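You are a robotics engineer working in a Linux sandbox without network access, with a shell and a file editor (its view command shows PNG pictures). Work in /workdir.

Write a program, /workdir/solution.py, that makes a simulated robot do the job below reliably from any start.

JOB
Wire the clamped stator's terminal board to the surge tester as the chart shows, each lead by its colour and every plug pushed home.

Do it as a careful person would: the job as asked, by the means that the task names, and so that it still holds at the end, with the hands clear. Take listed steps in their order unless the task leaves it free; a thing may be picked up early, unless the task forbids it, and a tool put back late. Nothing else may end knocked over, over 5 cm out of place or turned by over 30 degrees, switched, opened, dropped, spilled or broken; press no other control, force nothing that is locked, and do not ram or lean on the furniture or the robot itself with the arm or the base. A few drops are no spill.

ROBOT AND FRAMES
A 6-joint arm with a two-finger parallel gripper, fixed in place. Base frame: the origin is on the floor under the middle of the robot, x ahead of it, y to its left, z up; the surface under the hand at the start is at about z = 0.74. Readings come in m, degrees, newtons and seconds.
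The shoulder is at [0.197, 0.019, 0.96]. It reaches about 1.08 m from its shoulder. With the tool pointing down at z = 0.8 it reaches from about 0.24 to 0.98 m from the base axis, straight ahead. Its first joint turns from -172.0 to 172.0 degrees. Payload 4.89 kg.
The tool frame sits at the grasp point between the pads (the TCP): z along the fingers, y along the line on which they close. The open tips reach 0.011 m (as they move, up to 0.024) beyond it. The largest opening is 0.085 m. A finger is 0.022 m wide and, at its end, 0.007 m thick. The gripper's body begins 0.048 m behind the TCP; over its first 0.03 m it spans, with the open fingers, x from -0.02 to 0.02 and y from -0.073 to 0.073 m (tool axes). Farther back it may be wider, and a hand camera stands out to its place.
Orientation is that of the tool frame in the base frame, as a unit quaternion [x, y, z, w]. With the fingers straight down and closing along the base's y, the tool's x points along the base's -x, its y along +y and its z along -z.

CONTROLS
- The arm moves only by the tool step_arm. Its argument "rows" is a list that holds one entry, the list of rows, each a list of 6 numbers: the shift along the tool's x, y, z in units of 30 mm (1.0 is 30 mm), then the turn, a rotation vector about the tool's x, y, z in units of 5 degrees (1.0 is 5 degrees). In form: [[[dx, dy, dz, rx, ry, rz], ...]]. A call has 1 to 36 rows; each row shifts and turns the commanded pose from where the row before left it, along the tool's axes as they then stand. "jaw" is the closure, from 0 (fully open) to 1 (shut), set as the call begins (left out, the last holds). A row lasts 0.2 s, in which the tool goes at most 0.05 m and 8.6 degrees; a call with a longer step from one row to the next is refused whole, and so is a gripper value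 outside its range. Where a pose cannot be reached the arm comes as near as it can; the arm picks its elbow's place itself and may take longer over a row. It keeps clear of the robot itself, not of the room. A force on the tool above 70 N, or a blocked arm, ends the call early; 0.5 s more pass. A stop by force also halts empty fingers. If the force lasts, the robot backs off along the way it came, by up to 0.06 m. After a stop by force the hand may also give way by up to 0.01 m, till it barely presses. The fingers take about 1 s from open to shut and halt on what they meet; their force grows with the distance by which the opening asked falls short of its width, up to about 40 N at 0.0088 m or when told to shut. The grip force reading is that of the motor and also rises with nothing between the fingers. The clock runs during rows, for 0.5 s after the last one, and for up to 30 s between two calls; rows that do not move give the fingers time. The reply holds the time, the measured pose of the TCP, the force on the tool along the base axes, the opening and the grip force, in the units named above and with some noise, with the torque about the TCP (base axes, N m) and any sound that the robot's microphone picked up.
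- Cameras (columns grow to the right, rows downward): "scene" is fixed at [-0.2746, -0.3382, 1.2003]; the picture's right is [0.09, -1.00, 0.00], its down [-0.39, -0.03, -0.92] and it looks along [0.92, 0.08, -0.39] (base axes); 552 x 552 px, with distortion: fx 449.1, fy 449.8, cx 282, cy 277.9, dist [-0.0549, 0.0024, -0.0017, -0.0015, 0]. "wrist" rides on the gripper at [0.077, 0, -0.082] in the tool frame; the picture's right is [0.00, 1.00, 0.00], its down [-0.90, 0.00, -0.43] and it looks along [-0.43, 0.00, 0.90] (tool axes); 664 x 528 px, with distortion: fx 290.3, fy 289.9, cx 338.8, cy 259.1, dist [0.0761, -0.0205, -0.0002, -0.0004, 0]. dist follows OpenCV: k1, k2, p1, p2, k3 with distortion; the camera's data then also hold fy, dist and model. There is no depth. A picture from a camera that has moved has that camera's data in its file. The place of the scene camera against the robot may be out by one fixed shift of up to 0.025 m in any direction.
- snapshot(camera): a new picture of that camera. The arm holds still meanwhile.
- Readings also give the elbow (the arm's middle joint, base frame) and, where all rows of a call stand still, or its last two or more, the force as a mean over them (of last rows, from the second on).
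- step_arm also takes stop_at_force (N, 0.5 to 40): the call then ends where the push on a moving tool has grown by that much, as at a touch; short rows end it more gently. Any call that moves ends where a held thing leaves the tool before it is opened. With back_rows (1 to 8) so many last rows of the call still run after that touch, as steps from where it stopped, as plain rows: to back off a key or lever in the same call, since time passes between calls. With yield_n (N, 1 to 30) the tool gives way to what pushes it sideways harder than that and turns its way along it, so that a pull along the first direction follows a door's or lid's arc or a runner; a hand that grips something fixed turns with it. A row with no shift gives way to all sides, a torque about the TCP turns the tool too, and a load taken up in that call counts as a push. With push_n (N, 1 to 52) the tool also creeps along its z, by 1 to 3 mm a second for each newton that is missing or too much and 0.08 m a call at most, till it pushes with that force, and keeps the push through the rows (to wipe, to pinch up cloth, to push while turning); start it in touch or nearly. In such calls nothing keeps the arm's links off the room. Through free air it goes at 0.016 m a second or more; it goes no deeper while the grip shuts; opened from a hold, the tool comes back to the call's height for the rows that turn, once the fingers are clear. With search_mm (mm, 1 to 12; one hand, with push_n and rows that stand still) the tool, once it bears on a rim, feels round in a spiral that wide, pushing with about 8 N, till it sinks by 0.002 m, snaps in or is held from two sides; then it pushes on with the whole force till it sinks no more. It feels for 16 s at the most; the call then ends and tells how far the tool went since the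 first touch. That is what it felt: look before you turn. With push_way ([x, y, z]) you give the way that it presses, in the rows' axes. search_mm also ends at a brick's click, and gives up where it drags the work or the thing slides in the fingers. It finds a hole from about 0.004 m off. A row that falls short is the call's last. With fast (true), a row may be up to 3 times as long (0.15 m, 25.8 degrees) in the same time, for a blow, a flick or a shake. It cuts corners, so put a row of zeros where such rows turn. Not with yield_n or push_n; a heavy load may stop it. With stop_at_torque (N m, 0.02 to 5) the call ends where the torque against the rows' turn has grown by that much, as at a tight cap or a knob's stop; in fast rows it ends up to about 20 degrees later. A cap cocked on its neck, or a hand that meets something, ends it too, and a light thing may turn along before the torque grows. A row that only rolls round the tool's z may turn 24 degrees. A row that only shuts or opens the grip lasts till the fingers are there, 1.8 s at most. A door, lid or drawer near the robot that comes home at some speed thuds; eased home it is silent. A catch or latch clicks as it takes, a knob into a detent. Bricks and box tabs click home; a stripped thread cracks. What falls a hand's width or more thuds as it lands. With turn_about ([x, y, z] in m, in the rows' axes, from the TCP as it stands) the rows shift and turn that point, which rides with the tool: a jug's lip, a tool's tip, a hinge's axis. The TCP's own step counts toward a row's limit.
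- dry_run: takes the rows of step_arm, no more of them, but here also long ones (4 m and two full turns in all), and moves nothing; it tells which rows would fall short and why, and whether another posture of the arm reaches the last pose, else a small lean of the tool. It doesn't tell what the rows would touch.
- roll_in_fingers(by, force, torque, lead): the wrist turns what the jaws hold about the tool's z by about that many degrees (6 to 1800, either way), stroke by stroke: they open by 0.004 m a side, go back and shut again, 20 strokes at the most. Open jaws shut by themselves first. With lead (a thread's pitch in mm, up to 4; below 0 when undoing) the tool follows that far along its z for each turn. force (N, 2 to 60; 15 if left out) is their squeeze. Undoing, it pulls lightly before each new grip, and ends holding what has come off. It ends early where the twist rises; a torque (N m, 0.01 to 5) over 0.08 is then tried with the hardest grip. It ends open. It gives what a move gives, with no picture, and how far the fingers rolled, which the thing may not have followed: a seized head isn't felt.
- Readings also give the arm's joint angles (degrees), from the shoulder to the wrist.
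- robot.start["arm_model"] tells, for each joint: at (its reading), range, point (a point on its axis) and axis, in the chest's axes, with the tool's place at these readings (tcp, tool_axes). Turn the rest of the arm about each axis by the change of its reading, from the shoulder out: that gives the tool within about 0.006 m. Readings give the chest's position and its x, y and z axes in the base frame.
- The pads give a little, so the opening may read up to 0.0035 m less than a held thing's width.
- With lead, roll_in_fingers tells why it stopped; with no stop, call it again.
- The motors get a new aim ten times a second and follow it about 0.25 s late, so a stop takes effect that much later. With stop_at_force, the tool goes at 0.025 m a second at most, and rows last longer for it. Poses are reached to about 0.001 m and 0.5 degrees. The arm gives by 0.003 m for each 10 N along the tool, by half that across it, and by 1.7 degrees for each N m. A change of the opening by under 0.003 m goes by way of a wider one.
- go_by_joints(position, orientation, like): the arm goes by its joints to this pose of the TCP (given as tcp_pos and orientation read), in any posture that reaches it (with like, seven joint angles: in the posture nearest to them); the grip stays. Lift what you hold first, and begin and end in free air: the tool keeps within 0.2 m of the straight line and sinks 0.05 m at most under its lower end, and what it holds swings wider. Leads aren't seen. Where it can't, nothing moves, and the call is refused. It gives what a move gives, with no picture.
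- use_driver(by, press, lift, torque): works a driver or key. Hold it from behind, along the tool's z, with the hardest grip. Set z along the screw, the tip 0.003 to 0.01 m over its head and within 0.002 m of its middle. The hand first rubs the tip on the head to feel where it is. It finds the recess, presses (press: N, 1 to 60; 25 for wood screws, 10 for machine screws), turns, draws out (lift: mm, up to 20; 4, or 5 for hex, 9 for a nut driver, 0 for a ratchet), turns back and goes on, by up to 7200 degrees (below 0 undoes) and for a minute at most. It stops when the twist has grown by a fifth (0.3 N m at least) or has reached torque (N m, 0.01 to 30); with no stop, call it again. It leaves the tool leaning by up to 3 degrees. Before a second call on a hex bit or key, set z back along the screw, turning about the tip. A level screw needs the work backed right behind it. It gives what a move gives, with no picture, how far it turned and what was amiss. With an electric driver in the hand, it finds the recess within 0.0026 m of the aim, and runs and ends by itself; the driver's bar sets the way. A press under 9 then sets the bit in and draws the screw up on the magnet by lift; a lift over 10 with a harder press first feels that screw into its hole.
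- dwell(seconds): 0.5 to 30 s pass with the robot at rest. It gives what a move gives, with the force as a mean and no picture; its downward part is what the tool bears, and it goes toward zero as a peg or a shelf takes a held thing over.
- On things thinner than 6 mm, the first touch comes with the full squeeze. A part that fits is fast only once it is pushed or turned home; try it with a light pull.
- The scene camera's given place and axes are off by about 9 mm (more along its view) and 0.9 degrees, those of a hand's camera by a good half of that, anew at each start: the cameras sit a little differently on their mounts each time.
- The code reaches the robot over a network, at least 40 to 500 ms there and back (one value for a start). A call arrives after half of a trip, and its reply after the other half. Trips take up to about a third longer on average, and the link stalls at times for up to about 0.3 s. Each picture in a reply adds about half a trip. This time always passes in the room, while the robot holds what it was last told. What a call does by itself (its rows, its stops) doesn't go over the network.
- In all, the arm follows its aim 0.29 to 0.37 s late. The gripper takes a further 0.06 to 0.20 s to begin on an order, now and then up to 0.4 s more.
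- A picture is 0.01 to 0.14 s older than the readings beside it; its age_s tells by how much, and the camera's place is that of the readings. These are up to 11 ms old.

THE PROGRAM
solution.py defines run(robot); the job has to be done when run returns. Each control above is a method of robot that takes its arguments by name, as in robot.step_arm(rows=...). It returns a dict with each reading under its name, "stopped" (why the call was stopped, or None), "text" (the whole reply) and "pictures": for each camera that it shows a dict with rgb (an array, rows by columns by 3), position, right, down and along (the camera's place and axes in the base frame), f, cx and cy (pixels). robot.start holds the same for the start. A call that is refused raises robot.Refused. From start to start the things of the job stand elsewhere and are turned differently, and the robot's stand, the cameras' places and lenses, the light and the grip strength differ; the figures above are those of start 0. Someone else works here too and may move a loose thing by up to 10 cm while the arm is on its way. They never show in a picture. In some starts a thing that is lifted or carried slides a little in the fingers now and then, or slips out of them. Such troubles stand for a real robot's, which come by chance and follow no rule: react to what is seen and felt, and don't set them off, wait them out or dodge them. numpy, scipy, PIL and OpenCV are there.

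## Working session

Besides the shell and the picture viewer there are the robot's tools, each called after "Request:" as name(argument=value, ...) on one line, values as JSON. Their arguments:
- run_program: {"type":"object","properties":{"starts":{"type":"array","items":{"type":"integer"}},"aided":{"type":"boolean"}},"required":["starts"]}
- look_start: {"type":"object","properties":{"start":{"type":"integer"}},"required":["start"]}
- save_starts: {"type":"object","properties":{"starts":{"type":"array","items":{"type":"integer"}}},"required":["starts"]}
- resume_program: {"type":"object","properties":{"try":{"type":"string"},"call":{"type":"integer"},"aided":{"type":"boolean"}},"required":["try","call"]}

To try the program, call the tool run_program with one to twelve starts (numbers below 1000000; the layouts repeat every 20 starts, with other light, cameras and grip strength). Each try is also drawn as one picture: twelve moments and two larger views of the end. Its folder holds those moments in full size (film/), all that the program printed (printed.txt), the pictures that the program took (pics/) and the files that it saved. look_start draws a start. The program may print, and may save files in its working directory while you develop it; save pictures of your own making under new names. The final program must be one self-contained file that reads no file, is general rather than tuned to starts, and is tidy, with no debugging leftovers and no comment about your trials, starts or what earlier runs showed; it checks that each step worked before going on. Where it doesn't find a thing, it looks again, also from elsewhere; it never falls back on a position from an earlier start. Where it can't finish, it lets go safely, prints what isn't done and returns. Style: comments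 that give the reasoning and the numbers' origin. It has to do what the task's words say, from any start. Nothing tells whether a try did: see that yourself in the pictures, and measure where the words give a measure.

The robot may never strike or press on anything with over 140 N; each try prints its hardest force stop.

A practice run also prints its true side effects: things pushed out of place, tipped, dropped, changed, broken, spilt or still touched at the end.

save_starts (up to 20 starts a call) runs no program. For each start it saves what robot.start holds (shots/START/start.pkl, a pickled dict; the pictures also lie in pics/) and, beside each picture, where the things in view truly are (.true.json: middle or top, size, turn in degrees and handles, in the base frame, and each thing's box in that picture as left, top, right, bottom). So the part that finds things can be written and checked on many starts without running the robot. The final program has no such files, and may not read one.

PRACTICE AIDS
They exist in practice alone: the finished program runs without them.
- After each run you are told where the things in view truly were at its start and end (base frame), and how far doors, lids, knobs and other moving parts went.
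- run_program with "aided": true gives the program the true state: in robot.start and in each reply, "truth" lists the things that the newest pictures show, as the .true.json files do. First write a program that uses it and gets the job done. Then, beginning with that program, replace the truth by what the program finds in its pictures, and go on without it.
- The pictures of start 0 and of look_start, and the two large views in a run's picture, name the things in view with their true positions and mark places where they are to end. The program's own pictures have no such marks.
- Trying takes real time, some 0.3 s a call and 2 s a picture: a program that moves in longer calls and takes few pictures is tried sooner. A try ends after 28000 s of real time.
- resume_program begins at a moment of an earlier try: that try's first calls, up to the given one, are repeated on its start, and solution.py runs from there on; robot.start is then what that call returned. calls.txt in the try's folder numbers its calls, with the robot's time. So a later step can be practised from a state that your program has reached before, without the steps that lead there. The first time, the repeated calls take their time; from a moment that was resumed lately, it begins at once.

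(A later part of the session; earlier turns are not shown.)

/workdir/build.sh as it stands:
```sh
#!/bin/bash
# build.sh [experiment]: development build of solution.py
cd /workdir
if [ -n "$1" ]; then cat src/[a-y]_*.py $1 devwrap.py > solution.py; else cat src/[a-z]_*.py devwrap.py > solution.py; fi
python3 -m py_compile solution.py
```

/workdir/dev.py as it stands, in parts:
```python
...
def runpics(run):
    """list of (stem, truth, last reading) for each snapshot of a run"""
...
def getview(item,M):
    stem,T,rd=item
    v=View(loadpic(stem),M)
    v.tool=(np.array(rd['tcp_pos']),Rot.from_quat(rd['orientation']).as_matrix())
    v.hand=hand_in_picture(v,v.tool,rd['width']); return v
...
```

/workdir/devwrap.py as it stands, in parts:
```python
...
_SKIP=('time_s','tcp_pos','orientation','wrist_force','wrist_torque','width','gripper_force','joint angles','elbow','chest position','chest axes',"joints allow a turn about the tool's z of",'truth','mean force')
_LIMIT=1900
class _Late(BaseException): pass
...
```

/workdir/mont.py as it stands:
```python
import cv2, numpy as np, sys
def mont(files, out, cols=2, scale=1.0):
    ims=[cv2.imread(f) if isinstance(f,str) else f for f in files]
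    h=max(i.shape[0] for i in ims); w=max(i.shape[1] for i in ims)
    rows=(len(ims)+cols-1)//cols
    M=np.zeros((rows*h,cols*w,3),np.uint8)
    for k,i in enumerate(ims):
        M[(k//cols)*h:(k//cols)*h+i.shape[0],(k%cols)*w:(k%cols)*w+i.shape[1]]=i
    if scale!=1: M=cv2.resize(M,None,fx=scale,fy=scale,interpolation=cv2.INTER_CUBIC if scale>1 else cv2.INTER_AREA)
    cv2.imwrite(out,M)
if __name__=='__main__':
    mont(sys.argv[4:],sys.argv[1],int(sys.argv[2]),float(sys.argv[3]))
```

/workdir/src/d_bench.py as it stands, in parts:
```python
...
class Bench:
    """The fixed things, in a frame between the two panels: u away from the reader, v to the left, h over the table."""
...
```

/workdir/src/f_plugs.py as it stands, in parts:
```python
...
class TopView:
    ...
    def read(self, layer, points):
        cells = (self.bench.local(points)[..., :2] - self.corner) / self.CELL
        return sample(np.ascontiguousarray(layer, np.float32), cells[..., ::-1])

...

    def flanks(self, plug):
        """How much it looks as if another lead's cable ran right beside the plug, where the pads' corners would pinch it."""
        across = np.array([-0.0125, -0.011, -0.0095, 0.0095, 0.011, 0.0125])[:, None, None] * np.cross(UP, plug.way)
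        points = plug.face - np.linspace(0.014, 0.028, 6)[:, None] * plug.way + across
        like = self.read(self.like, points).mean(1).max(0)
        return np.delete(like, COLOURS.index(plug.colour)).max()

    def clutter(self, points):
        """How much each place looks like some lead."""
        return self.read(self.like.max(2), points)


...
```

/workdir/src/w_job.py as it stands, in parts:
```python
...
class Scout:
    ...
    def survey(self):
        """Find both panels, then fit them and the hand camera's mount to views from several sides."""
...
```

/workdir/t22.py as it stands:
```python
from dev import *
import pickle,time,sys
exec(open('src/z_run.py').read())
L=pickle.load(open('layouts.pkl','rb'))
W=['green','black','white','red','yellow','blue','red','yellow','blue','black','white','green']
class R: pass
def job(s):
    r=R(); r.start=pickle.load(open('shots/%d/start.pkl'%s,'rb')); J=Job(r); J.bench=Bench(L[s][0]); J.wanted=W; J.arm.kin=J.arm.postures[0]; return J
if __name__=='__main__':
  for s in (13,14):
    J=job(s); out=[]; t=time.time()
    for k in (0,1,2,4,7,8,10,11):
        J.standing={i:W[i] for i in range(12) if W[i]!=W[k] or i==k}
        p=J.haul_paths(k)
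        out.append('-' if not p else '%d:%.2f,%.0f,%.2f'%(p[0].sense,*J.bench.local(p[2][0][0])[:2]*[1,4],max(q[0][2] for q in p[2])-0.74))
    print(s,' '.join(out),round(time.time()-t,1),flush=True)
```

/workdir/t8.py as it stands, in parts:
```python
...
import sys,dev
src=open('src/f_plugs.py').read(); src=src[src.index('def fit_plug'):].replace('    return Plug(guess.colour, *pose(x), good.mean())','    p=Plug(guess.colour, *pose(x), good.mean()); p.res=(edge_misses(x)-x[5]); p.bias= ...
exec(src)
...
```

```bash
cd /workdir; python3 - <<'E'
s=open('src/f_plugs.py').read()
a=s.index('    def flanks(');b=s.index('    def clutter(')
open('src/f_plugs.py','w').write(s[:a]+s[b:])
E
sed -i 's/_LIMIT=1900/_LIMIT=3200/' devwrap.py; ./build.sh; cat t24.py; cat dev.py; cat nt.sh; cat mkres.py; cat tl.py; cat pm.py; ls runs
```

```text
# offline dry test of the decision code on saved pictures
from t22 import *
import dev
def note(*a): print('   ',*[np.round(x,3) if isinstance(x,(float,np.floating,np.ndarray)) else x for x in a])
dev.note=note
import t22; t22.note=note
class Stop(Exception): pass
def stop(*a,**k): raise Stop
for run,ks in (('012_start17',(6,7)),('012_start2',(6,7)),('012_start4',(6,7))):
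  for k in ks:
    J=job(int(run.split('start')[1])); M,b=runsurvey('runs/'+run); J.bench=b; v=getview(runpics('runs/'+run)[k-1],M)
    J.look_at=lambda *a,**k:v; J.grip_plug=J.grip_cable=J.reach_standing=stop
    sv=np.sign(b.local(v.pos)[1]); J.side=sv
    t=time.time()
    for n in range(5):
        try: J.work_on(*J.choose(list(COLOURS)))
        except Stop: pass
        except Trouble as e: print(e)
        print(run,k,'t',round(time.time()-t,1))
import json,glob,os,sys
for f in sorted(glob.glob('/workdir/src/[a-y]_*.py')): exec(compile(open(f).read(),f,'exec'))
np.set_printoptions(precision=4,suppress=True,linewidth=200)
def loadpic(stem):
    d=json.load(open(stem+'.json')); d['rgb']=cv2.imread(stem+'.png')[:,:,::-1].copy(); return d
def save(name,rgb,scale=1):
    if scale!=1: rgb=cv2.resize(rgb,None,fx=scale,fy=scale,interpolation=cv2.INTER_CUBIC)
    cv2.imwrite(name,rgb[:,:,::-1] if rgb.ndim==3 else rgb)
from mont import mont
import re
def runpics(run):
    """list of (stem, truth, last reading) for each snapshot of a run"""
    stems=[f[:-4] for f in sorted(glob.glob(run+'/pics/*.png')) if '/000_' not in f]
    out=[];last=None;rd=None
    for l in open(run+'/log.jsonl'):
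        r=json.loads(l)
        if r.get('truth') is not None: last=r['truth']
        if 'tcp_pos' in r: rd=r
        if r['name']=='snapshot' and len(out)<len(stems): out.append((stems[len(out)],last,rd))
    return out
def notes(run):
    return open(run+('/notes.txt' if os.path.exists(run+'/notes.txt') else '/printed.txt')).read()
def note(*a): pass
def runsurvey(run):
    t=notes(run)
    l=[l for l in t.split('\n') if ' survey ' in l][0]
    g=re.findall(r'\[([^\[\]]*)\]',l)
    f=lambda s:np.array(s.replace(',',' ').split(),float)
    return f(g[1]),Bench([f(g[2]),f(g[3])])
def getview(item,M):
    stem,T,rd=item
    v=View(loadpic(stem),M)
    v.tool=(np.array(rd['tcp_pos']),Rot.from_quat(rd['orientation']).as_matrix())
    v.hand=hand_in_picture(v,v.tool,rd['width']); return v
def trueplugs(T):
    return [(t['name'].split()[0],np.array(t['centre']),t['yaw'],t['tilt']) for t in (T or []) if t['name'].endswith('plug')]
def drawplug(im,v,p,col=(255,0,255),k=1):
    for q in v.project(outline(p.face,p.way,v.pos)[0]):
        cv2.circle(im,tuple(((q+0.5)*k-0.5).round().astype(int)),1,col,-1)
#!/bin/bash
# nt.sh RUN [from to]: notes without noise
grep -v -E "~  \['stops so far[^']*'\]$|~  \['heard: snap'\]" runs/$1/notes.txt | sed -E "s/'stops so far[^']*'//; s/stopped in row ([0-9]+): the force on the tool changed by as much a/force row \1/; s/  +/ /g; s/([0-9]\.[0-9]{3})[0-9]/\1/g" | awk -v a=${2:-0} -v b=${3:-99999} '{n=substr($1,2)+0; if(n>=a&&n<=b)print}' | cut -c1-170
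import sys,re
from dev import *
# mkres.py RUN : header that restores the survey of a run
run='runs/'+sys.argv[1]; t=notes(run); l=[l for l in t.split('\n') if ' survey ' in l][0]
g=[np.array(x.replace(',',' ').split(),float).tolist() for x in re.findall(r'\[([^\[\]]*)\]',l)[1:4]]
import pickle; st=pickle.load(open('shots/%d/start.pkl'%(int(sys.argv[1].split('start')[1])%20),'rb'))
print('_M=np.array(%r); _P=[np.array(%r),np.array(%r)]'%tuple(g))
print('_AM=%r'%json.loads(json.dumps(st['arm_model'],default=lambda o:np.asarray(o).tolist())))
print('''def _restore(cls,robot):
    robot.start.setdefault('arm_model',_AM); J=cls(robot); J.arm.mount=_M; J.bench=Bench(_P); return J
_WANT=['green','black','white','red','yellow','blue','red','yellow','blue','black','white','green']''')
import json,sys
from dev import *
# tl.py RUN colour from to : truth of a colour's plugs in the bench frame
run='runs/'+sys.argv[1]; M,b=runsurvey(run); prev=None
for l in open(run+'/log.jsonl'):
    r=json.loads(l)
    if int(sys.argv[3])<=r['call']<=int(sys.argv[4]) and 'tcp_pos' in r:
        s=' '.join('%s y%d t%d'%((b.local(t['centre'])*1000).round().astype(int),np.degrees(wrap(np.radians(t['yaw']-90)-b.yaw)),t['tilt']) for t in r.get('truth') or [] if t['name']==sys.argv[2]+' plug')
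        print(r['call'],'tcp',(b.local(r['tcp_pos'])*1000).round().astype(int),'F',r['wrist_force'],'w',round(r['width']*1000,1),s if s!=prev else '',(r['stopped'] or '')[:16],r.get('heard',''))
        prev=s
import sys
from dev import *
# pm.py run cols scale crop(x0,y0,x1,y1 or -) picnumbers...
run='runs/'+sys.argv[1]; P=runpics(run); ims=[]
for k in sys.argv[5:]:
    im=cv2.imread(P[int(k)-1][0]+'.png')
    if sys.argv[4]!='-':
        x0,y0,x1,y1=map(int,sys.argv[4].split(',')); im=im[y0:y1,x0:x1].copy()
    cv2.putText(im,k,(3,16),0,0.6,(255,0,255),2); ims.append(im)
mont(ims,'v/a.png',int(sys.argv[2]),float(sys.argv[3]))
002_start1
003_start0
004_start0
005_start0
006_start1
006_start14
006_start15
006_start17
006_start3
006_start9
007_start9
008_start9
009_start0
009_start12
010_start0
010_start12
010_start4
010_start6
011_start12
012_start0
012_start1
012_start12
012_start17
012_start2
012_start4
013_start10
013_start13
013_start14
013_start16
013_start17
013_start18
013_start19
013_start2
013_start4
013_start5
013_start7
013_start9
014_start14
```

```bash
cd /workdir; timeout 500 python3 t24.py 2>&1 | tail -60
```

```text
012_start2 7 t 9.3
    seen yel 1.00 7.9, yel 1.00 3.0, gre 1.00 6.3, gre 1.00 9.0, bla 1.00 3.5, bla 1.00 3.9, []
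    == yellow 7 connect 2 1
    plan -1 40.0 -50.0 [ 0.07  -0.203  0.008]
012_start2 7 t 28.6
    seen yel 1.00 8.3, yel 1.00 3.9, gre 1.00 6.3, gre 1.00 9.0, bla 1.00 3.5, bla 1.00 3.9, []
    == black 9 connect 2 0
    plan -1 30.0 -50.0 [ 0.218 -0.345  0.007]
012_start2 7 t 38.8
    seen yel 1.00 8.3, yel 1.00 3.9, gre 1.00 6.3, gre 1.00 9.0, bla 1.00 4.4, bla 1.00 4.3, []
    == yellow 7 move_plug 2 2
    move [ 0.055 -0.209  0.007] [ 0.12  -0.27   0.007] -1.944 -0.016 -1 0 0.262
012_start2 7 t 58.5
    seen yel 1.00 8.7, yel 1.00 4.8, gre 1.00 6.3, gre 1.00 9.0, bla 1.00 4.4, bla 1.00 4.3, []
    == black 9 connect 2 1
    plan -1 30.0 -50.0 [ 0.23  -0.381  0.007]
012_start2 7 t 73.1
    seen red 0.97 9.3, red 1.00 9.4, blu 1.00 4.5, blu 1.00 2.2, whi 1.00 4.6, whi 1.00 4.3, []
    == blue 5 connect 2 0
    plan -1 30.0 50.0 [0.108 0.211 0.007]
012_start4 6 t 5.3
    seen red 0.97 9.3, red 1.00 9.4, blu 1.00 4.9, blu 1.00 3.1, whi 1.00 4.6, whi 1.00 4.3, []
    == blue 5 connect 2 1
    plan -1 30.0 50.0 [0.108 0.211 0.007]
012_start4 6 t 15.5
    seen red 0.97 9.3, red 1.00 9.4, blu 1.00 5.3, blu 1.00 4.0, whi 1.00 4.6, whi 1.00 4.3, []
    == blue 5 move_plug 2 2
    move [0.092 0.216 0.007] [0.03  0.27  0.007] -0.754 0.016 1 0 0.262
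012_start4 6 t 26.9
    seen red 0.97 9.3, red 1.00 9.4, blu 1.00 5.7, blu 1.00 4.4, whi 1.00 4.6, whi 1.00 4.3, []
    == white 2 connect 2 0
    plan 1 35.0 50.0 [0.068 0.43  0.007]
012_start4 6 t 32.5
    seen red 0.97 9.3, red 1.00 9.4, blu 1.00 5.7, blu 1.00 4.4, whi 1.00 5.0, whi 1.00 5.2, []
    == blue 5 connect 2 3
    plan -1 30.0 50.0 [0.108 0.211 0.007]
012_start4 6 t 44.2
    seen yel 1.00 2.2, yel 1.00 4.6, gre 1.00 5.3, gre 1.00 2.9, bla 1.00 4.0, bla 1.00 4.4, []
    == yellow 7 connect 2 0
    == yellow 7 move_plug 2 0
    move [ 0.078 -0.222  0.007] [ 0.09  -0.3    0.007] 7.24 -0.016 -1 0 0.785
012_start4 7 t 15.2
    seen yel 1.00 3.1, yel 1.00 5.0, gre 1.00 5.3, gre 1.00 2.9, bla 1.00 4.0, bla 1.00 4.4, []
    == green 11 connect 2 0
    plan -1 30.0 -50.0 [ 0.2   -0.286  0.007]
012_start4 7 t 22.9
    seen yel 1.00 3.1, yel 1.00 5.0, gre 1.00 5.7, gre 1.00 3.8, bla 1.00 4.0, bla 1.00 4.4, []
    == yellow 7 connect 2 1
    == yellow 7 connect 2 1
    plan -1 30.0 -50.0 [ 0.089 -0.262  0.007]
012_start4 7 t 38.5
    seen yel 1.00 3.5, yel 1.00 5.9, gre 1.00 5.7, gre 1.00 3.8, bla 1.00 4.0, bla 1.00 4.4, []
    == yellow 7 connect 2 2
    == yellow 7 move_plug 2 2
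    move [ 0.078 -0.222  0.007] [ 0.06  -0.33   0.007] 7.24 -0.016 -1 0 0.785
012_start4 7 t 53.5
    seen yel 1.00 4.4, yel 1.00 6.3, gre 1.00 5.7, gre 1.00 3.8, bla 1.00 4.0, bla 1.00 4.4, []
    == green 11 connect 2 1
    plan -1 30.0 -50.0 [ 0.2   -0.286  0.007]
012_start4 7 t 66.5
```

```bash
cd /workdir; cat > t27.py <<'E'
from t22 import *
import dev,t22
def note(*a): print('   ',*[np.round(x,3) if isinstance(x,(float,np.floating,np.ndarray)) else x for x in a])
t22.note=note
for run in ('013_start18','013_start14','013_start2'):
    J=job(int(run.split('start')[1])); P=runpics('runs/'+run); it=iter(P)
    J.look_at=lambda *a,**k: getview(next(it),np.zeros(6)); J.change_posture=lambda *a:None
    t=time.time()
    try: J.survey()
    except Trouble as e: print(e)
    print(run,time.time()-t); print(J.bench.sockets[[0,5,6,11]]); print([ (t['name'],t.get('centre')) for t in P[1][1] if 'board' in t['name'] or 'tester' in t['name']])
E
cat t22.py | head -20; python3 t27.py
```

```text
from dev import *
import pickle,time,sys
exec(open('src/z_run.py').read())
L=pickle.load(open('layouts.pkl','rb'))
W=['green','black','white','red','yellow','blue','red','yellow','blue','black','white','green']
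class R: pass
def job(s):
    r=R(); r.start=pickle.load(open('shots/%d/start.pkl'%s,'rb')); J=Job(r); J.bench=Bench(L[s][0]); J.wanted=W; J.arm.kin=J.arm.postures[0]; return J
if __name__=='__main__':
  for s in (13,14):
    J=job(s); out=[]; t=time.time()
    for k in (0,1,2,4,7,8,10,11):
        J.standing={i:W[i] for i in range(12) if W[i]!=W[k] or i==k}
        p=J.haul_paths(k)
        out.append('-' if not p else '%d:%.2f,%.0f,%.2f'%(p[0].sense,*J.bench.local(p[2][0][0])[:2]*[1,4],max(q[0][2] for q in p[2])-0.74))
    print(s,' '.join(out),round(time.time()-t,1),flush=True)
013_start18 7.368387937545776
[[ 0.6234 -0.1053  0.7807]
 [ 0.5245 -0.1313  0.7807]
 [ 0.4924 -0.2374  0.7813]
 [ 0.3935 -0.2633  0.7813]]
[]
013_start14 7.245002508163452
[[0.4673 0.5165 0.7808]
 [0.4149 0.4288 0.7808]
 [0.4664 0.3306 0.7807]
 [0.414  0.2428 0.7807]]
[]
013_start2 5.483179330825806
[[0.616  0.3662 0.7806]
 [0.5639 0.2782 0.7806]
 [0.6157 0.1801 0.7808]
 [0.5636 0.0922 0.7808]]
[]
```

```bash
cd /workdir; python3 -c "
from t22 import *
print(Bench(L[18][0]).sockets[[0,5,6,11]])"; ./build.sh
```

```text
[[ 0.6281 -0.1099  0.7805]
 [ 0.5283 -0.1322  0.7805]
 [ 0.4924 -0.2371  0.7805]
 [ 0.3926 -0.2594  0.7805]]
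```

Request:
run_program(starts=[14,16,17,18,0,1,3,6,8,11,12,15], aided=true)

```text
start 14: the program ran to its end; ended at 2800 s after 828 calls; force stops 0; side effects: none; picture: runs/015_start14/film.png
truly, at the start (base frame, m): red test lead middle [0.351, 0.711, 0.746]; red plug middle [0.491, 0.734, 0.747], turned -86.0 degrees; red plug middle [0.487, 0.692, 0.748], turned -88.0 degrees; yellow test lead middle [0.334, 0.176, 0.743]; yellow plug middle [0.474, 0.177, 0.747], turned -97.0 degrees; yellow plug middle [0.469, 0.139, 0.747], turned -97.0 degrees; blue test lead middle [0.377, 0.66, 0.745]; blue plug middle [0.515, 0.644, 0.747], turned -101.0 degrees; blue plug middle [0.507, 0.611, 0.747], turned -103.0 degrees; black test lead middle [0.353, 0.024, 0.744]; black plug middle [0.48, -0.035, 0.748], turned -124.0 degrees; black plug middle [0.459, -0.068, 0.748], turned -123.0 degrees; white test lead middle [0.407, 0.752, 0.744]; white plug middle [0.507, 0.85, 0.747], turned -55.0 degrees; white plug middle [0.531, 0.821, 0.747], turned -53.0 degrees; green test lead middle [0.391, -0.021, 0.744]
truly, at the end (base frame, m): red test lead middle [0.344, 0.481, 0.773]; red plug middle [0.42, 0.504, 0.788], turned -104.0 degrees; red plug middle [0.345, 0.434, 0.748], turned 123.0 degrees; yellow test lead middle [0.377, 0.362, 0.79]; yellow plug middle [0.414, 0.473, 0.793], turned -62.0 degrees; yellow plug middle [0.466, 0.287, 0.794], turned 30.0 degrees; blue test lead middle [0.318, 0.447, 0.758]; blue plug middle [0.368, 0.509, 0.755], turned 174.0 degrees; blue plug middle [0.359, 0.535, 0.747], turned -12.0 degrees; black test lead middle [0.437, 0.411, 0.815]; black plug middle [0.414, 0.331, 0.795], turned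 -117.0 degrees; black plug middle [0.466, 0.473, 0.793], turned -178.0 degrees; white test lead middle [0.382, 0.419, 0.817]; white plug middle [0.414, 0.287, 0.793], turned 146.0 degrees; white plug middle [0.466, 0.429, 0.793], turned 151.0 degrees; green test lead middle [0.41, 0.39, 0.799]
Trying again: the plug has slid in the fingers
Trying again: the plug did not go into its socket
Trying again: no loose blue plug was seen
Trying again: the fingers closed to 7.1 mm, not on what they were meant for alone
Trying again: the blue plug lies where the hand cannot get at it
Trying again: no loose blue plug was seen
Trying again: no loose red plug was seen
Trying again: the fingers did not get down beside the plug
Trying again: no loose red plug was seen
Trying again: no loose red plug was seen
Trying again: the blue plug lies where the hand cannot get at it
Trying again: no loose blue plug was seen
Trying again: no loose red plug was seen
Trying again: the blue plug lies where the hand cannot get at it
Trying again: the blue plug lies where the hand cannot get at it
Trying again: no loose red plug was seen
Trying again: no loose red plug was seen
Trying again: the blue plug lies where the hand cannot get at it
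Trying again: no loose blue plug was seen
Trying again: the hand was stopped on its way: stopped in row 19: the held thing left the tool; the commanded pose is now the measured one
Trying again: the plug is not where it was seen
Trying again: the blue plug lies where the hand cannot get at it
Not done: socket 4 of the terminal board lacks its red plug
Not done: socket 6 of the terminal board lacks its blue plug
Not done: socket 1 of the tester lacks its red plug
Not done: socket 3 of the tester lacks its blue plug

start 16: the program ran to its end; ended at 47 s after 19 calls; force stops 0; side effects: none; picture: runs/015_start16/film.png
truly, at the start (base frame, m): red test lead middle [0.688, -0.219, 0.743]; red plug middle [0.807, -0.291, 0.747], turned -129.0 degrees; red plug middle [0.784, -0.321, 0.747], turned -129.0 degrees; yellow test lead middle [0.183, -0.534, 0.743]; yellow plug middle [0.314, -0.582, 0.747], turned -118.0 degrees; yellow plug middle [0.299, -0.615, 0.748], turned -118.0 degrees; blue test lead middle [0.629, -0.264, 0.743]; blue plug middle [0.736, -0.354, 0.747], turned -138.0 degrees; blue plug middle [0.708, -0.38, 0.747], turned -138.0 degrees; black test lead middle [0.278, -0.688, 0.743]; black plug middle [0.332, -0.818, 0.747], turned -165.0 degrees; black plug middle [0.295, -0.828, 0.747], turned -165.0 degrees; white test lead middle [0.699, -0.025, 0.743]; white plug middle [0.809, -0.113, 0.747], turned -136.0 degrees; white plug middle [0.781, -0.139, 0.747], turned -136.0 degrees; green test lead middle [0.257, -0.606, 0.745]
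truly, at the end (base frame, m): red test lead middle [0.688, -0.219, 0.743]; red plug middle [0.807, -0.291, 0.747], turned -129.0 degrees; red plug middle [0.784, -0.321, 0.747], turned -129.0 degrees; yellow test lead middle [0.183, -0.534, 0.743]; yellow plug middle [0.314, -0.582, 0.747], turned -118.0 degrees; yellow plug middle [0.299, -0.615, 0.748], turned -118.0 degrees; blue test lead middle [0.629, -0.264, 0.743]; blue plug middle [0.736, -0.354, 0.747], turned -138.0 degrees; blue plug middle [0.708, -0.38, 0.747], turned -138.0 degrees; black test lead middle [0.278, -0.688, 0.743]; black plug middle [0.295, -0.828, 0.747], turned -165.0 degrees; white test lead middle [0.699, -0.025, 0.743]; white plug middle [0.809, -0.113, 0.747], turned -136.0 degrees; white plug middle [0.781, -0.139, 0.747], turned -136.0 degrees; green test lead middle [0.257, -0.606, 0.745]; green plug middle [0.377, -0.677, 0.747], turned -129.0 degrees
not all twelve sockets were found
Not done: socket 1 of the terminal board lacks its  plug
Not done: socket 2 of the terminal board lacks its  plug
Not done: socket 3 of the terminal board lacks its  plug
Not done: socket 4 of the terminal board lacks its  plug
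Not done: socket 5 of the terminal board lacks its  plug
Not done: socket 6 of the terminal board lacks its  plug
Not done: socket 1 of the tester lacks its  plug
Not done: socket 2 of the tester lacks its  plug
Not done: socket 3 of the tester lacks its  plug
Not done: socket 4 of the tester lacks its  plug
Not done: socket 5 of the tester lacks its  plug
Not done: socket 6 of the tester lacks its  plug

start 17: the program ran to its end; ended at 1278 s after 370 calls; force stops 0; side effects: none; picture: runs/015_start17/film.png
truly, at the start (base frame, m): red test lead middle [0.658, -0.42, 0.743]; red plug middle [0.68, -0.558, 0.747], turned -178.0 degrees; red plug middle [0.642, -0.559, 0.747], turned -178.0 degrees; yellow test lead middle [0.146, -0.359, 0.743]; yellow plug middle [0.099, -0.493, 0.747], turned 144.0 degrees; yellow plug middle [0.067, -0.471, 0.747], turned 144.0 degrees; blue test lead middle [0.609, -0.316, 0.743]; blue plug middle [0.604, -0.456, 0.747], turned 170.0 degrees; blue plug middle [0.566, -0.45, 0.747], turned 170.0 degrees; black test lead middle [-0.069, -0.452, 0.743]; black plug middle [-0.067, -0.592, 0.747], turned 173.0 degrees; black plug middle [-0.105, -0.588, 0.747], turned 173.0 degrees; white test lead middle [0.768, -0.45, 0.743]; white plug middle [0.788, -0.589, 0.747], turned -179.0 degrees; white plug middle [0.75, -0.589, 0.747], turned -179.0 degrees; green test lead middle [0.038, -0.465, 0.743]
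truly, at the end (base frame, m): red test lead middle [0.346, -0.409, 0.818]; red plug middle [0.281, -0.466, 0.793], turned 113.0 degrees; red plug middle [0.467, -0.414, 0.793], turned 80.0 degrees; yellow test lead middle [0.286, -0.386, 0.797]; yellow plug middle [0.423, -0.414, 0.793], turned -126.0 degrees; yellow plug middle [0.237, -0.466, 0.793], turned -50.0 degrees; blue test lead middle [0.326, -0.508, 0.842]; blue plug middle [0.193, -0.466, 0.793], turned 39.0 degrees; blue plug middle [0.379, -0.414, 0.793], turned 52.0 degrees; black test lead middle [0.3, -0.506, 0.837]; black plug middle [0.281, -0.414, 0.793], turned -47.0 degrees; black plug middle [0.423, -0.466, 0.793], turned -143.0 degrees; white test lead middle [0.3, -0.401, 0.811]; white plug middle [0.237, -0.414, 0.793], turned 25.0 degrees; white plug middle [0.379, -0.466, 0.793], turned 70.0 degrees; green test lead middle [0.318, -0.423, 0.813]
Trying again: the fingers did not get down beside the plug

start 18: the program ran to its end; ended at 1734 s after 532 calls; force stops 0; side effects: none; picture: runs/015_start18/film.png
truly, at the start (base frame, m): red test lead middle [0.721, 0.154, 0.744]; red plug middle [0.768, 0.021, 0.747], turned -165.0 degrees; red plug middle [0.712, 0.013, 0.748], turned -178.0 degrees; yellow test lead middle [0.344, -0.256, 0.754]; yellow plug middle [0.418, -0.369, 0.747], turned 36.0 degrees; blue test lead middle [0.697, 0.058, 0.743]; blue plug middle [0.772, -0.061, 0.747], turned -157.0 degrees; blue plug middle [0.737, -0.076, 0.747], turned -157.0 degrees; black test lead middle [0.184, -0.436, 0.743]; black plug middle [0.276, -0.542, 0.747], turned -147.0 degrees; black plug middle [0.244, -0.563, 0.747], turned -147.0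 degrees; white test lead middle [0.777, 0.179, 0.744]; white plug middle [0.887, 0.097, 0.747], turned -136.0 degrees; white plug middle [0.866, 0.068, 0.747], turned -138.0 degrees; green test lead middle [0.235, -0.29, 0.743]; green plug middle [0.294, -0.418, 0.747], turned -162.0 degrees
truly, at the end (base frame, m): red test lead middle [0.511, -0.097, 0.821]; red plug middle [0.493, -0.237, 0.793], turned 69.0 degrees; red plug middle [0.588, -0.069, 0.793], turned 39.0 degrees; yellow test lead middle [0.444, -0.163, 0.789]; yellow plug middle [0.462, -0.268, 0.793], turned -175.0 degrees; yellow plug middle [0.556, -0.1, 0.793], turned 124.0 degrees; blue test lead middle [0.429, -0.169, 0.798]; blue plug middle [0.431, -0.299, 0.793], turned 127.0 degrees; blue plug middle [0.525, -0.131, 0.793], turned 149.0 degrees; black test lead middle [0.494, -0.147, 0.794]; black plug middle [0.593, -0.137, 0.793], turned -164.0 degrees; black plug middle [0.456, -0.2, 0.793], turned -17.0 degrees; white test lead middle [0.462, -0.132, 0.823]; white plug middle [0.425, -0.231, 0.793], turned -91.0 degrees; white plug middle [0.562, -0.168, 0.793], turned -53.0 degrees; green test lead middle [0.483, -0.161, 0.803]
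Trying again: the fingers closed to 0.2 mm, not on what they were meant for alone
Trying again: the plug gave way in the fingers instead of going in
Trying again: there is no room for the hand at the plug
Trying again: the plug has slid in the fingers
Trying again: the cable is not where it was seen

start 0: the program ran to its end; ended at 1630 s after 469 calls; force stops 0; side effects: none; picture: runs/015_start0/film.png
truly, at the start (base frame, m): red test lead middle [0.843, -0.057, 0.743]; red plug middle [0.945, -0.153, 0.747], turned -141.0 degrees; red plug middle [0.915, -0.177, 0.747], turned -141.0 degrees; yellow test lead middle [0.428, -0.403, 0.743]; yellow plug middle [0.515, -0.515, 0.747], turned -155.0 degrees; yellow plug middle [0.48, -0.531, 0.747], turned -155.0 degrees; blue test lead middle [0.74, 0.011, 0.743]; blue plug middle [0.798, -0.117, 0.747], turned -164.0 degrees; black test lead middle [0.409, -0.512, 0.745]; black plug middle [0.493, -0.624, 0.747], turned -154.0 degrees; black plug middle [0.458, -0.641, 0.747], turned -154.0 degrees; white test lead middle [0.833, 0.153, 0.743]; white plug middle [0.9, 0.03, 0.747], turned -159.0 degrees; white plug middle [0.864, 0.016, 0.747], turned -159.0 degrees; green test lead middle [0.258, -0.487, 0.743]; green plug middle [0.394, -0.523, 0.747], turned -113.0 degrees
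truly, at the end (base frame, m): red test lead middle [0.688, -0.232, 0.831]; red plug middle [0.564, -0.307, 0.793], turned 178.0 degrees; red plug middle [0.658, -0.139, 0.793], turned 125.0 degrees; yellow test lead middle [0.526, -0.237, 0.799]; yellow plug middle [0.532, -0.339, 0.793], turned -17.0 degrees; yellow plug middle [0.627, -0.17, 0.793], turned -39.0 degrees; blue test lead middle [0.518, -0.238, 0.831]; blue plug middle [0.501, -0.37, 0.793], turned 85.0 degrees; blue plug middle [0.596, -0.202, 0.793], turned 103.0 degrees; black test lead middle [0.571, -0.305, 0.822]; black plug middle [0.527, -0.271, 0.793], turned 1.0 degrees; black plug middle [0.664, -0.207, 0.793], turned 112.0 degrees; white test lead middle [0.547, -0.201, 0.818]; white plug middle [0.496, -0.302, 0.793], turned 123.0 degrees; white plug middle [0.633, -0.238, 0.793], turned 113.0 degrees; green test lead middle [0.553, -0.255, 0.851]
Trying again: the fingers closed to 6.5 mm, not on what they were meant for alone
Trying again: there is no way from here to the socket
Trying again: the plug is not where it was seen
Trying again: the plug is not where it was seen
Trying again: the fingers did not get down beside the plug

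start 1: the program ran to its end; ended at 1426 s after 411 calls; force stops 0; side effects: none; picture: runs/015_start1/film.png
truly, at the start (base frame, m): red test lead middle [0.848, 0.123, 0.743]; red plug middle [0.965, 0.046, 0.747], turned -131.0 degrees; red plug middle [0.94, 0.017, 0.747], turned -131.0 degrees; yellow test lead middle [0.477, -0.312, 0.743]; yellow plug middle [0.595, -0.388, 0.747], turned -131.0 degrees; yellow plug middle [0.57, -0.417, 0.747], turned -131.0 degrees; blue test lead middle [0.874, 0.012, 0.743]; blue plug middle [0.992, -0.064, 0.747], turned -131.0 degrees; blue plug middle [0.967, -0.093, 0.747], turned -131.0 degrees; black test lead middle [0.389, -0.41, 0.746]; black plug middle [0.446, -0.537, 0.748], turned 19.0 degrees; black plug middle [0.398, -0.547, 0.748], turned 2.0 degrees; white test lead middle [1.034, 0.107, 0.743]; white plug middle [1.117, -0.006, 0.747], turned -152.0 degrees; white plug middle [1.083, -0.024, 0.747], turned -152.0 degrees; green test lead middle [0.372, -0.436, 0.747]
truly, at the end (base frame, m): red test lead middle [0.678, -0.111, 0.816]; red plug middle [0.764, -0.033, 0.793], turned 129.0 degrees; red plug middle [0.67, -0.202, 0.793], turned 23.0 degrees; yellow test lead middle [0.632, -0.134, 0.796]; yellow plug middle [0.638, -0.233, 0.793], turned -8.0 degrees; yellow plug middle [0.733, -0.064, 0.793], turned -9.0 degrees; blue test lead middle [0.729, -0.194, 0.837]; blue plug middle [0.607, -0.264, 0.793], turned 148.0 degrees; blue plug middle [0.702, -0.095, 0.793], turned 88.0 degrees; black test lead middle [0.661, -0.108, 0.806]; black plug middle [0.633, -0.165, 0.793], turned -18.0 degrees; black plug middle [0.77, -0.101, 0.793], turned -3.0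 degrees; white test lead middle [0.655, -0.091, 0.83]; white plug middle [0.601, -0.196, 0.793], turned 178.0 degrees; white plug middle [0.739, -0.132, 0.793], turned 109.0 degrees; green test lead middle [0.669, -0.104, 0.798]
Trying again: the plug has slid in the fingers
Trying again: the plug slipped out of the fingers

start 3: the program ran to its end; ended at 919 s after 280 calls; force stops 0; side effects: none; picture: runs/015_start3/film.png
truly, at the start (base frame, m): red test lead middle [0.782, 0.053, 0.743]; red plug middle [0.895, -0.032, 0.747], turned -129.0 degrees; red plug middle [0.869, -0.054, 0.747], turned -137.0 degrees; yellow test lead middle [0.445, -0.423, 0.743]; yellow plug middle [0.563, -0.499, 0.747], turned -131.0 degrees; yellow plug middle [0.538, -0.528, 0.747], turned -131.0 degrees; blue test lead middle [0.811, -0.057, 0.743]; blue plug middle [0.92, -0.145, 0.747], turned -135.0 degrees; blue plug middle [0.892, -0.171, 0.747], turned -137.0 degrees; black test lead middle [0.256, -0.549, 0.743]; black plug middle [0.384, -0.608, 0.747], turned -122.0 degrees; black plug middle [0.363, -0.64, 0.747], turned -122.0 degrees; white test lead middle [0.942, 0.161, 0.743]; white plug middle [1.011, 0.039, 0.747], turned -158.0 degrees; white plug middle [0.975, 0.025, 0.747], turned -158.0 degrees; green test lead middle [0.299, -0.383, 0.743]
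truly, at the end (base frame, m): red test lead middle [0.605, -0.192, 0.809]; red plug middle [0.599, -0.272, 0.793], turned 72.0 degrees; red plug middle [0.694, -0.104, 0.793], turned 128.0 degrees; yellow test lead middle [0.566, -0.19, 0.799]; yellow plug middle [0.662, -0.135, 0.793], turned 85.0 degrees; yellow plug middle [0.568, -0.303, 0.793], turned -5.0 degrees; blue test lead middle [0.657, -0.264, 0.848]; blue plug middle [0.537, -0.334, 0.793], turned 158.0 degrees; blue plug middle [0.631, -0.166, 0.793], turned 94.0 degrees; black test lead middle [0.645, -0.286, 0.842]; black plug middle [0.562, -0.235, 0.793], turned -10.0 degrees; black plug middle [0.699, -0.172, 0.793], turned -113.0 degrees; white test lead middle [0.575, -0.162, 0.835]; white plug middle [0.531, -0.267, 0.793], turned 165.0 degrees; white plug middle [0.668, -0.203, 0.793], turned 114.0 degrees; green test lead middle [0.647, -0.272, 0.831]

start 6: the program ran to its end; ended at 1029 s after 295 calls; force stops 0; side effects: none; picture: runs/015_start6/film.png
truly, at the start (base frame, m): red test lead middle [0.806, 0.098, 0.743]; red plug middle [0.847, -0.036, 0.747], turned -171.0 degrees; red plug middle [0.809, -0.042, 0.747], turned -171.0 degrees; yellow test lead middle [0.275, -0.368, 0.743]; yellow plug middle [0.405, -0.418, 0.747], turned -119.0 degrees; yellow plug middle [0.387, -0.452, 0.747], turned -119.0 degrees; blue test lead middle [0.657, -0.039, 0.743]; blue plug middle [0.782, -0.102, 0.747], turned -125.0 degrees; blue plug middle [0.76, -0.134, 0.747], turned -125.0 degrees; black test lead middle [0.241, -0.593, 0.743]; black plug middle [0.369, -0.652, 0.747], turned -123.0 degrees; black plug middle [0.348, -0.684, 0.747], turned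 -123.0 degrees; white test lead middle [0.932, 0.029, 0.743]; white plug middle [0.976, -0.104, 0.747], turned -170.0 degrees; white plug middle [0.938, -0.111, 0.747], turned -170.0 degrees; green test lead middle [0.365, -0.565, 0.743]
truly, at the end (base frame, m): red test lead middle [0.69, -0.24, 0.838]; red plug middle [0.564, -0.307, 0.793], turned 89.0 degrees; red plug middle [0.658, -0.139, 0.793], turned 126.0 degrees; yellow test lead middle [0.523, -0.237, 0.799]; yellow plug middle [0.532, -0.339, 0.793], turned -7.0 degrees; yellow plug middle [0.627, -0.17, 0.793], turned -26.0 degrees; blue test lead middle [0.626, -0.306, 0.845]; blue plug middle [0.501, -0.37, 0.793], turned 89.0 degrees; blue plug middle [0.596, -0.202, 0.793], turned 92.0 degrees; black test lead middle [0.609, -0.321, 0.836]; black plug middle [0.527, -0.271, 0.793], turned -5.0 degrees; black plug middle [0.664, -0.207, 0.793], turned -114.0 degrees; white test lead middle [0.549, -0.201, 0.827]; white plug middle [0.495, -0.302, 0.793], turned 94.0 degrees; white plug middle [0.632, -0.238, 0.797], turned 118.0 degrees; green test lead middle [0.605, -0.274, 0.813]

start 8: the program ran to its end; ended at 1574 s after 401 calls; force stops 0; side effects: surge lead black a on the floor; surge lead black b on the floor; picture: runs/015_start8/film.png
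truly, at the start (base frame, m): red test lead middle [0.851, -0.001, 0.743]; red plug middle [0.988, -0.031, 0.747], turned -110.0 degrees; red plug middle [0.975, -0.066, 0.747], turned -110.0 degrees; yellow test lead middle [0.41, -0.301, 0.743]; yellow plug middle [0.529, -0.375, 0.747], turned -130.0 degrees; yellow plug middle [0.504, -0.405, 0.747], turned -130.0 degrees; blue test lead middle [0.771, -0.016, 0.744]; blue plug middle [0.893, -0.069, 0.747], turned -108.0 degrees; blue plug middle [0.881, -0.106, 0.747], turned -108.0 degrees; black test lead middle [0.414, -0.426, 0.743]; black plug middle [0.522, -0.516, 0.747], turned -138.0 degrees; black plug middle [0.494, -0.542, 0.747], turned -138.0 degrees; white test lead middle [0.909, 0.179, 0.743]; white plug middle [1.01, 0.081, 0.747], turned -142.0 degrees; white plug middle [0.98, 0.057, 0.747], turned -142.0 degrees; green test lead middle [0.293, -0.294, 0.743]
truly, at the end (base frame, m): red test lead middle [0.599, -0.103, 0.807]; red plug middle [0.599, -0.202, 0.793], turned 111.0 degrees; red plug middle [0.694, -0.034, 0.793], turned 120.0 degrees; yellow test lead middle [0.563, -0.121, 0.794]; yellow plug middle [0.568, -0.233, 0.793], turned -6.0 degrees; yellow plug middle [0.662, -0.065, 0.793], turned 1.0 degrees; blue test lead middle [0.636, -0.198, 0.819]; blue plug middle [0.632, -0.096, 0.793], turned 98.0 degrees; blue plug middle [0.537, -0.264, 0.793], turned -59.0 degrees; black test lead middle [0.246, -0.076, 0.033]; black plug middle [0.235, -0.232, 0.008], turned -3.0 degrees; white test lead middle [0.561, -0.13, 0.806]; white plug middle [0.531, -0.196, 0.793], turned 47.0 degrees; white plug middle [0.668, -0.132, 0.793], turned 113.0 degrees; green test lead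 middle [0.586, -0.113, 0.808]; green plug middle [0.5, -0.227, 0.793], turned -12.0 degrees
Trying again: the hand was stopped on its way: stopped in row 1: the force on the tool changed by as much as was asked; the commanded pose now lies on the row's line, as far along as the tool got
Trying again: the fingers closed to 0.0 mm, not on what they were meant for alone
Trying again: no loose black plug was seen
Trying again: no loose black plug was seen
Trying again: no loose black plug was seen
Trying again: no loose black plug was seen
Not done: socket 2 of the terminal board lacks its black plug
Not done: socket 4 of the tester lacks its black plug

start 11: the program ran to its end; ended at 1021 s after 301 calls; force stops 0; side effects: none; picture: runs/015_start11/film.png
truly, at the start (base frame, m): red test lead middle [0.713, 0.145, 0.743]; red plug middle [0.833, 0.078, 0.747], turned -129.0 degrees; red plug middle [0.816, 0.048, 0.747], turned -133.0 degrees; yellow test lead middle [0.409, -0.281, 0.743]; yellow plug middle [0.489, -0.399, 0.747], turned -169.0 degrees; yellow plug middle [0.451, -0.406, 0.747], turned -169.0 degrees; blue test lead middle [0.646, 0.091, 0.745]; blue plug middle [0.745, -0.009, 0.747], turned 44.0 degrees; blue plug middle [0.71, -0.027, 0.747], turned 27.0 degrees; black test lead middle [0.393, -0.482, 0.743]; black plug middle [0.498, -0.579, 0.747], turned -153.0 degrees; black plug middle [0.463, -0.596, 0.747], turned -153.0 degrees; white test lead middle [0.931, 0.043, 0.743]; white plug middle [1.048, -0.031, 0.747], turned -127.0 degrees; white plug middle [1.025, -0.062, 0.747], turned -127.0 degrees; green test lead middle [0.388, -0.379, 0.743]
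truly, at the end (base frame, m): red test lead middle [0.578, -0.168, 0.813]; red plug middle [0.563, -0.237, 0.793], turned 61.0 degrees; red plug middle [0.658, -0.069, 0.793], turned 124.0 degrees; yellow test lead middle [0.52, -0.182, 0.792]; yellow plug middle [0.627, -0.1, 0.793], turned 12.0 degrees; yellow plug middle [0.532, -0.268, 0.793], turned -11.0 degrees; blue test lead middle [0.528, -0.159, 0.803]; blue plug middle [0.501, -0.299, 0.793], turned 126.0 degrees; blue plug middle [0.596, -0.13, 0.796], turned -95.0 degrees; black test lead middle [0.592, -0.242, 0.833]; black plug middle [0.527, -0.2, 0.793], turned -8.0 degrees; black plug middle [0.664, -0.137, 0.794], turned -29.0 degrees; white test lead middle [0.552, -0.122, 0.847]; white plug middle [0.495, -0.232, 0.793], turned -179.0 degrees; white plug middle [0.633, -0.168, 0.793], turned 120.0 degrees; green test lead middle [0.549, -0.161, 0.81]

start 12: the program ran to its end; ended at 975 s after 270 calls; force stops 0; side effects: none; picture: runs/015_start12/film.png
truly, at the start (base frame, m): red test lead middle [0.716, 0.126, 0.743]; red plug middle [0.831, 0.045, 0.747], turned -133.0 degrees; red plug middle [0.805, 0.017, 0.748], turned -132.0 degrees; yellow test lead middle [0.311, -0.312, 0.745]; yellow plug middle [0.42, -0.4, 0.747], turned -119.0 degrees; blue test lead middle [0.805, -0.01, 0.743]; blue plug middle [0.878, -0.13, 0.747], turned -157.0 degrees; blue plug middle [0.843, -0.145, 0.747], turned -157.0 degrees; black test lead middle [0.167, -0.476, 0.743]; black plug middle [0.307, -0.485, 0.747], turned -102.0 degrees; black plug middle [0.299, -0.523, 0.747], turned -102.0 degrees; white test lead middle [0.846, 0.055, 0.743]; white plug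 middle [0.953, -0.001, 0.747], turned -97.0 degrees; white plug middle [0.949, -0.039, 0.747], turned -97.0 degrees; green test lead middle [0.322, -0.335, 0.743]; green plug middle [0.403, -0.447, 0.747], turned -153.0 degrees
truly, at the end (base frame, m): red test lead middle [0.571, -0.157, 0.807]; red plug middle [0.564, -0.237, 0.793], turned 64.0 degrees; red plug middle [0.658, -0.069, 0.793], turned 129.0 degrees; yellow test lead middle [0.524, -0.165, 0.797]; yellow plug middle [0.532, -0.268, 0.793], turned -17.0 degrees; yellow plug middle [0.627, -0.1, 0.793], turned -13.0 degrees; blue test lead middle [0.623, -0.228, 0.841]; blue plug middle [0.501, -0.299, 0.793], turned 172.0 degrees; blue plug middle [0.596, -0.131, 0.793], turned 96.0 degrees; black test lead middle [0.604, -0.253, 0.837]; black plug middle [0.527, -0.2, 0.793], turned -6.0 degrees; black plug middle [0.664, -0.137, 0.793], turned -124.0 degrees; white test lead middle [0.608, -0.159, 0.83]; white plug middle [0.496, -0.231, 0.794], turned -71.0 degrees; white plug middle [0.633, -0.168, 0.793], turned 113.0 degrees; green test lead middle [0.611, -0.233, 0.828]

start 15: the program ran to its end; ended at 1747 s after 490 calls; force stops 0; side effects: none; picture: runs/015_start15/film.png
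truly, at the start (base frame, m): red test lead middle [0.903, 0.065, 0.743]; red plug middle [1.022, -0.009, 0.747], turned -130.0 degrees; red plug middle [0.997, -0.038, 0.747], turned -130.0 degrees; yellow test lead middle [0.489, -0.211, 0.743]; yellow plug middle [0.547, -0.34, 0.747], turned -160.0 degrees; yellow plug middle [0.51, -0.347, 0.747], turned -164.0 degrees; blue test lead middle [0.867, -0.02, 0.743]; blue plug middle [0.98, -0.099, 0.747], turned -127.0 degrees; blue plug middle [0.957, -0.129, 0.747], turned -127.0 degrees; black test lead middle [0.233, -0.399, 0.743]; black plug middle [0.37, -0.427, 0.747], turned -110.0 degrees; black plug middle [0.357, -0.463, 0.747], turned -110.0 degrees; white test lead middle [1.005, 0.05, 0.743]; white plug middle [1.121, -0.029, 0.747], turned -132.0 degrees; white plug middle [1.095, -0.058, 0.747], turned -132.0 degrees; green test lead middle [0.473, -0.32, 0.743]
truly, at the end (base frame, m): red test lead middle [0.665, -0.105, 0.823]; red plug middle [0.669, -0.201, 0.793], turned 76.0 degrees; red plug middle [0.764, -0.033, 0.793], turned 128.0 degrees; yellow test lead middle [0.622, -0.114, 0.794]; yellow plug middle [0.639, -0.233, 0.794], turned 11.0 degrees; yellow plug middle [0.733, -0.064, 0.794], turned 10.0 degrees; blue test lead middle [0.606, -0.145, 0.811]; blue plug middle [0.702, -0.096, 0.793], turned 100.0 degrees; blue plug middle [0.607, -0.264, 0.793], turned 37.0 degrees; black test lead middle [0.704, -0.216, 0.84]; black plug middle [0.633, -0.165, 0.793], turned 0.0 degrees; black plug middle [0.77, -0.101, 0.793], turned -62.0 degrees; white test lead middle [0.647, -0.094, 0.814]; white plug middle [0.602, -0.196, 0.793], turned -169.0 degrees; white plug middle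 [0.739, -0.132, 0.793], turned 120.0 degrees; green test lead middle [0.663, -0.092, 0.807]
Trying again: the hand was stopped on its way: stopped in row 14: the force on the tool changed by as much as was asked; the commanded pose now lies on the row's line, as far along as the tool got
Trying again: the plug is not where it was seen
Trying again: the hand was stopped on its way: stopped in row 9: the force on the tool changed by as much as was asked; the commanded pose now lies on the row's line, as far along as the tool got
Trying again: the hand was stopped on its way: stopped in row 13: the force on the tool changed by as much as was asked; the commanded pose now lies on the row's line, as far along as the tool got
Trying again: the fingers closed to 0.4 mm, not on what they were meant for alone
Trying again: the fingers closed to 0.1 mm, not on what they were meant for alone
```

```bash
cd /workdir; ./nt.sh 015_start6 | grep -n -E "==|home|heard|trouble|rake|stick" | head -90
```

```text
3:[17 p8 t58.3] == yellow 7 connect 2 0
9:[30 p11 t95.1] home [0.2 0.5 0.531] [ 2.47 -2.28 18.03] 1
11:[36 p12 t110.9] == yellow 4 connect 1 0
17:[50 p15 t169.8] home [ 0.6 -0.4 -0.244] [-2.63 1.17 13.65] 1
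19:[56 p16 t188.5] == green 11 connect 2 0
25:[69 p19 t226.1] home [0.7 0.3 0.419] [-1.71 -2.35 18.2 ] 1
27:[75 p20 t242.1] == green 0 connect 1 0
34:[88 p23 t308.4] home [-0.1 0.5 -0.170] [-0.43 -0.46 14.07] 1
36:[94 p24 t325.8] == black 9 connect 2 0
42:[107 p27 t362.6] home [0.3 0.2 0.281] [-1.13 0.7 14.72] 1
44:[113 p28 t378.2] == black 1 connect 1 0
50:[128 p31 t440.7] home [ 0. -0.2 2.269] [-0.16 1.09 22.16] 0
51:[129 p31 t443.5] rake 0 [-0.3 0.06 -0.41]
53:[133 p31 t459.7] home [-0.2 0.1 -1.030] [ 1.17 -1.89 15.01] 1
55:[141 p33 t486.1] == blue 5 connect 2 0
56:[141 p33 t486.1] == blue 5 move_plug 2 0
61:[156 p35 t536.3] == red 3 connect 2 0
68:[172 p38 t579.2] home [-0.3 -0.4 0.396] [ 2.69 2.23 11.81] 1
69:[173 p38 t581.0] home [-0.2 -0.7 0.296] [ 0.03 3.57 16.65] 1
71:[179 p39 t597.0] == red 6 connect 1 0
77:[196 p42 t672.3] home [-0.1 0.7 2.552] [-1.84 -0.36 21.66] 0
78:[197 p42 t675.1] rake 0 [ 0.12 0.06 -0.17]
80:[201 p42 t691.2] home [-0.4 -0.2 0.052] [ 4.12 1.02 15.86] 1
82:[209 p44 t714.2] == blue 5 connect 2 1
89:[223 p47 t771.2] home [ 0.2 -0.2 -0.193] [ 0.81 0.95 17.75] 1
91:[229 p48 t787.4] == blue 8 connect 1 0
97:[243 p51 t850.5] stick 10.901
99:[245 p51 t855.1] home [ 0. -0.3 0.601] [ 2.5 3.79 15.91] 1
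101:[251 p52 t872.6] == white 2 connect 2 0
108:[267 p55 t921.6] home [ 0.1 -0.1 1.392] [-3.41 1.04 17.31] 1
110:[273 p56 t938.0] == white 10 connect 1 0
116:[290 p59 t1012.7] home [-0.2 -0.1 0.430] [ 1.52 -0.35 16.2 ] 1
```

```bash
cd /workdir; ./nt.sh 015_start11 | grep -n -E "==|home|heard|trouble|rake|stick" | head -90
```

```text
3:[19 p9 t58.7] == yellow 7 connect 2 0
4:[19 p9 t58.7] == yellow 7 move_plug 2 0
10:[34 p12 t108.7] == yellow 7 connect 2 1
17:[49 p15 t168.0] home [ 0.1 0.3 -0.106] [ 0.17 2.78 17. ] 1
19:[55 p16 t184.0] == yellow 4 connect 1 0
25:[69 p19 t241.2] home [ 0.7 0.3 -1.514] [ 3.18 -0.31 16.23] 1
27:[75 p20 t257.3] == green 11 connect 2 0
33:[89 p23 t310.1] home [-0.3 0.2 -0.370] [ 2.37 -1.05 13.52] 1
35:[95 p24 t325.4] == green 0 connect 1 0
41:[109 p27 t387.9] home [ 0. 0.4 -0.904] [-0.36 2.22 9.82] 1
42:[110 p27 t389.7] home [-0.1 0.5 -1.004] [-0.52 2.2 16.07] 1
44:[118 p29 t412.1] == black 9 connect 2 0
50:[131 p32 t446.6] home [ 0.5 -0.1 -1.117] [-0.36 1.68 18.2 ] 1
52:[137 p33 t462.3] == black 1 connect 1 0
58:[150 p36 t519.5] stick 11.169
60:[152 p36 t524.2] home [0. 0.1 0.869] [ 0.11 -1.59 19.88] 1
62:[158 p37 t541.0] == blue 5 connect 2 0
68:[172 p40 t593.0] home [-0.1 0.2 1.515] [-0.32 1.7 21.66] 0
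69:[173 p40 t595.7] rake 0 [-0.15 -0.17 -0.3 ]
72:[177 p40 t611.7] home [-0.2 0.2 1.415] [-2.18 1.62 20.49] 0
73:[178 p40 t613.4] home [0.5 0.1 0.415] [-1.39 1.71 25.63] 0
74:[179 p40 t616.1] rake 1 [0.01 0.03 0.01]
76:[183 p40 t631.3] home [-0.5 0.3 0.715] [ 1.8 1.31 20.25] 0
77:[184 p40 t633.0] home [-0.5 0.3 -0.484] [-0.31 1.69 23.23] 1
79:[190 p41 t649.4] == blue 8 connect 1 0
86:[204 p44 t711.0] home [-0.3 -0.2 1.991] [ 4.75 -1.96 19.19] 0
87:[205 p44 t712.7] home [ 0.1 -0.4 0.291] [ 4.81 0.42 19.05] 1
89:[212 p45 t730.5] == red 3 connect 2 0
95:[225 p48 t764.2] home [-0.3 -0.1 -0.437] [ 3.37 0.33 13.2 ] 1
97:[231 p49 t779.6] == red 6 connect 1 0
107:[246 p52 t816.4] home [-0.9 -0.3 -0.029] [ 1.55 -0.72 17.12] 1
109:[254 p54 t837.8] == white 2 connect 2 0
116:[271 p57 t913.3] home [-0.7 -0.3 -0.602] [0.97 3.46 9.82] 1
117:[272 p57 t915.0] home [-0.6 -0.5 -1.102] [-1.81 5.32 14.07] 1
119:[278 p58 t931.1] == white 10 connect 1 0
125:[294 p61 t1002.6] home [-0.1 -0.4 0.185] [ 1.28 0.94 19.72] 1
```

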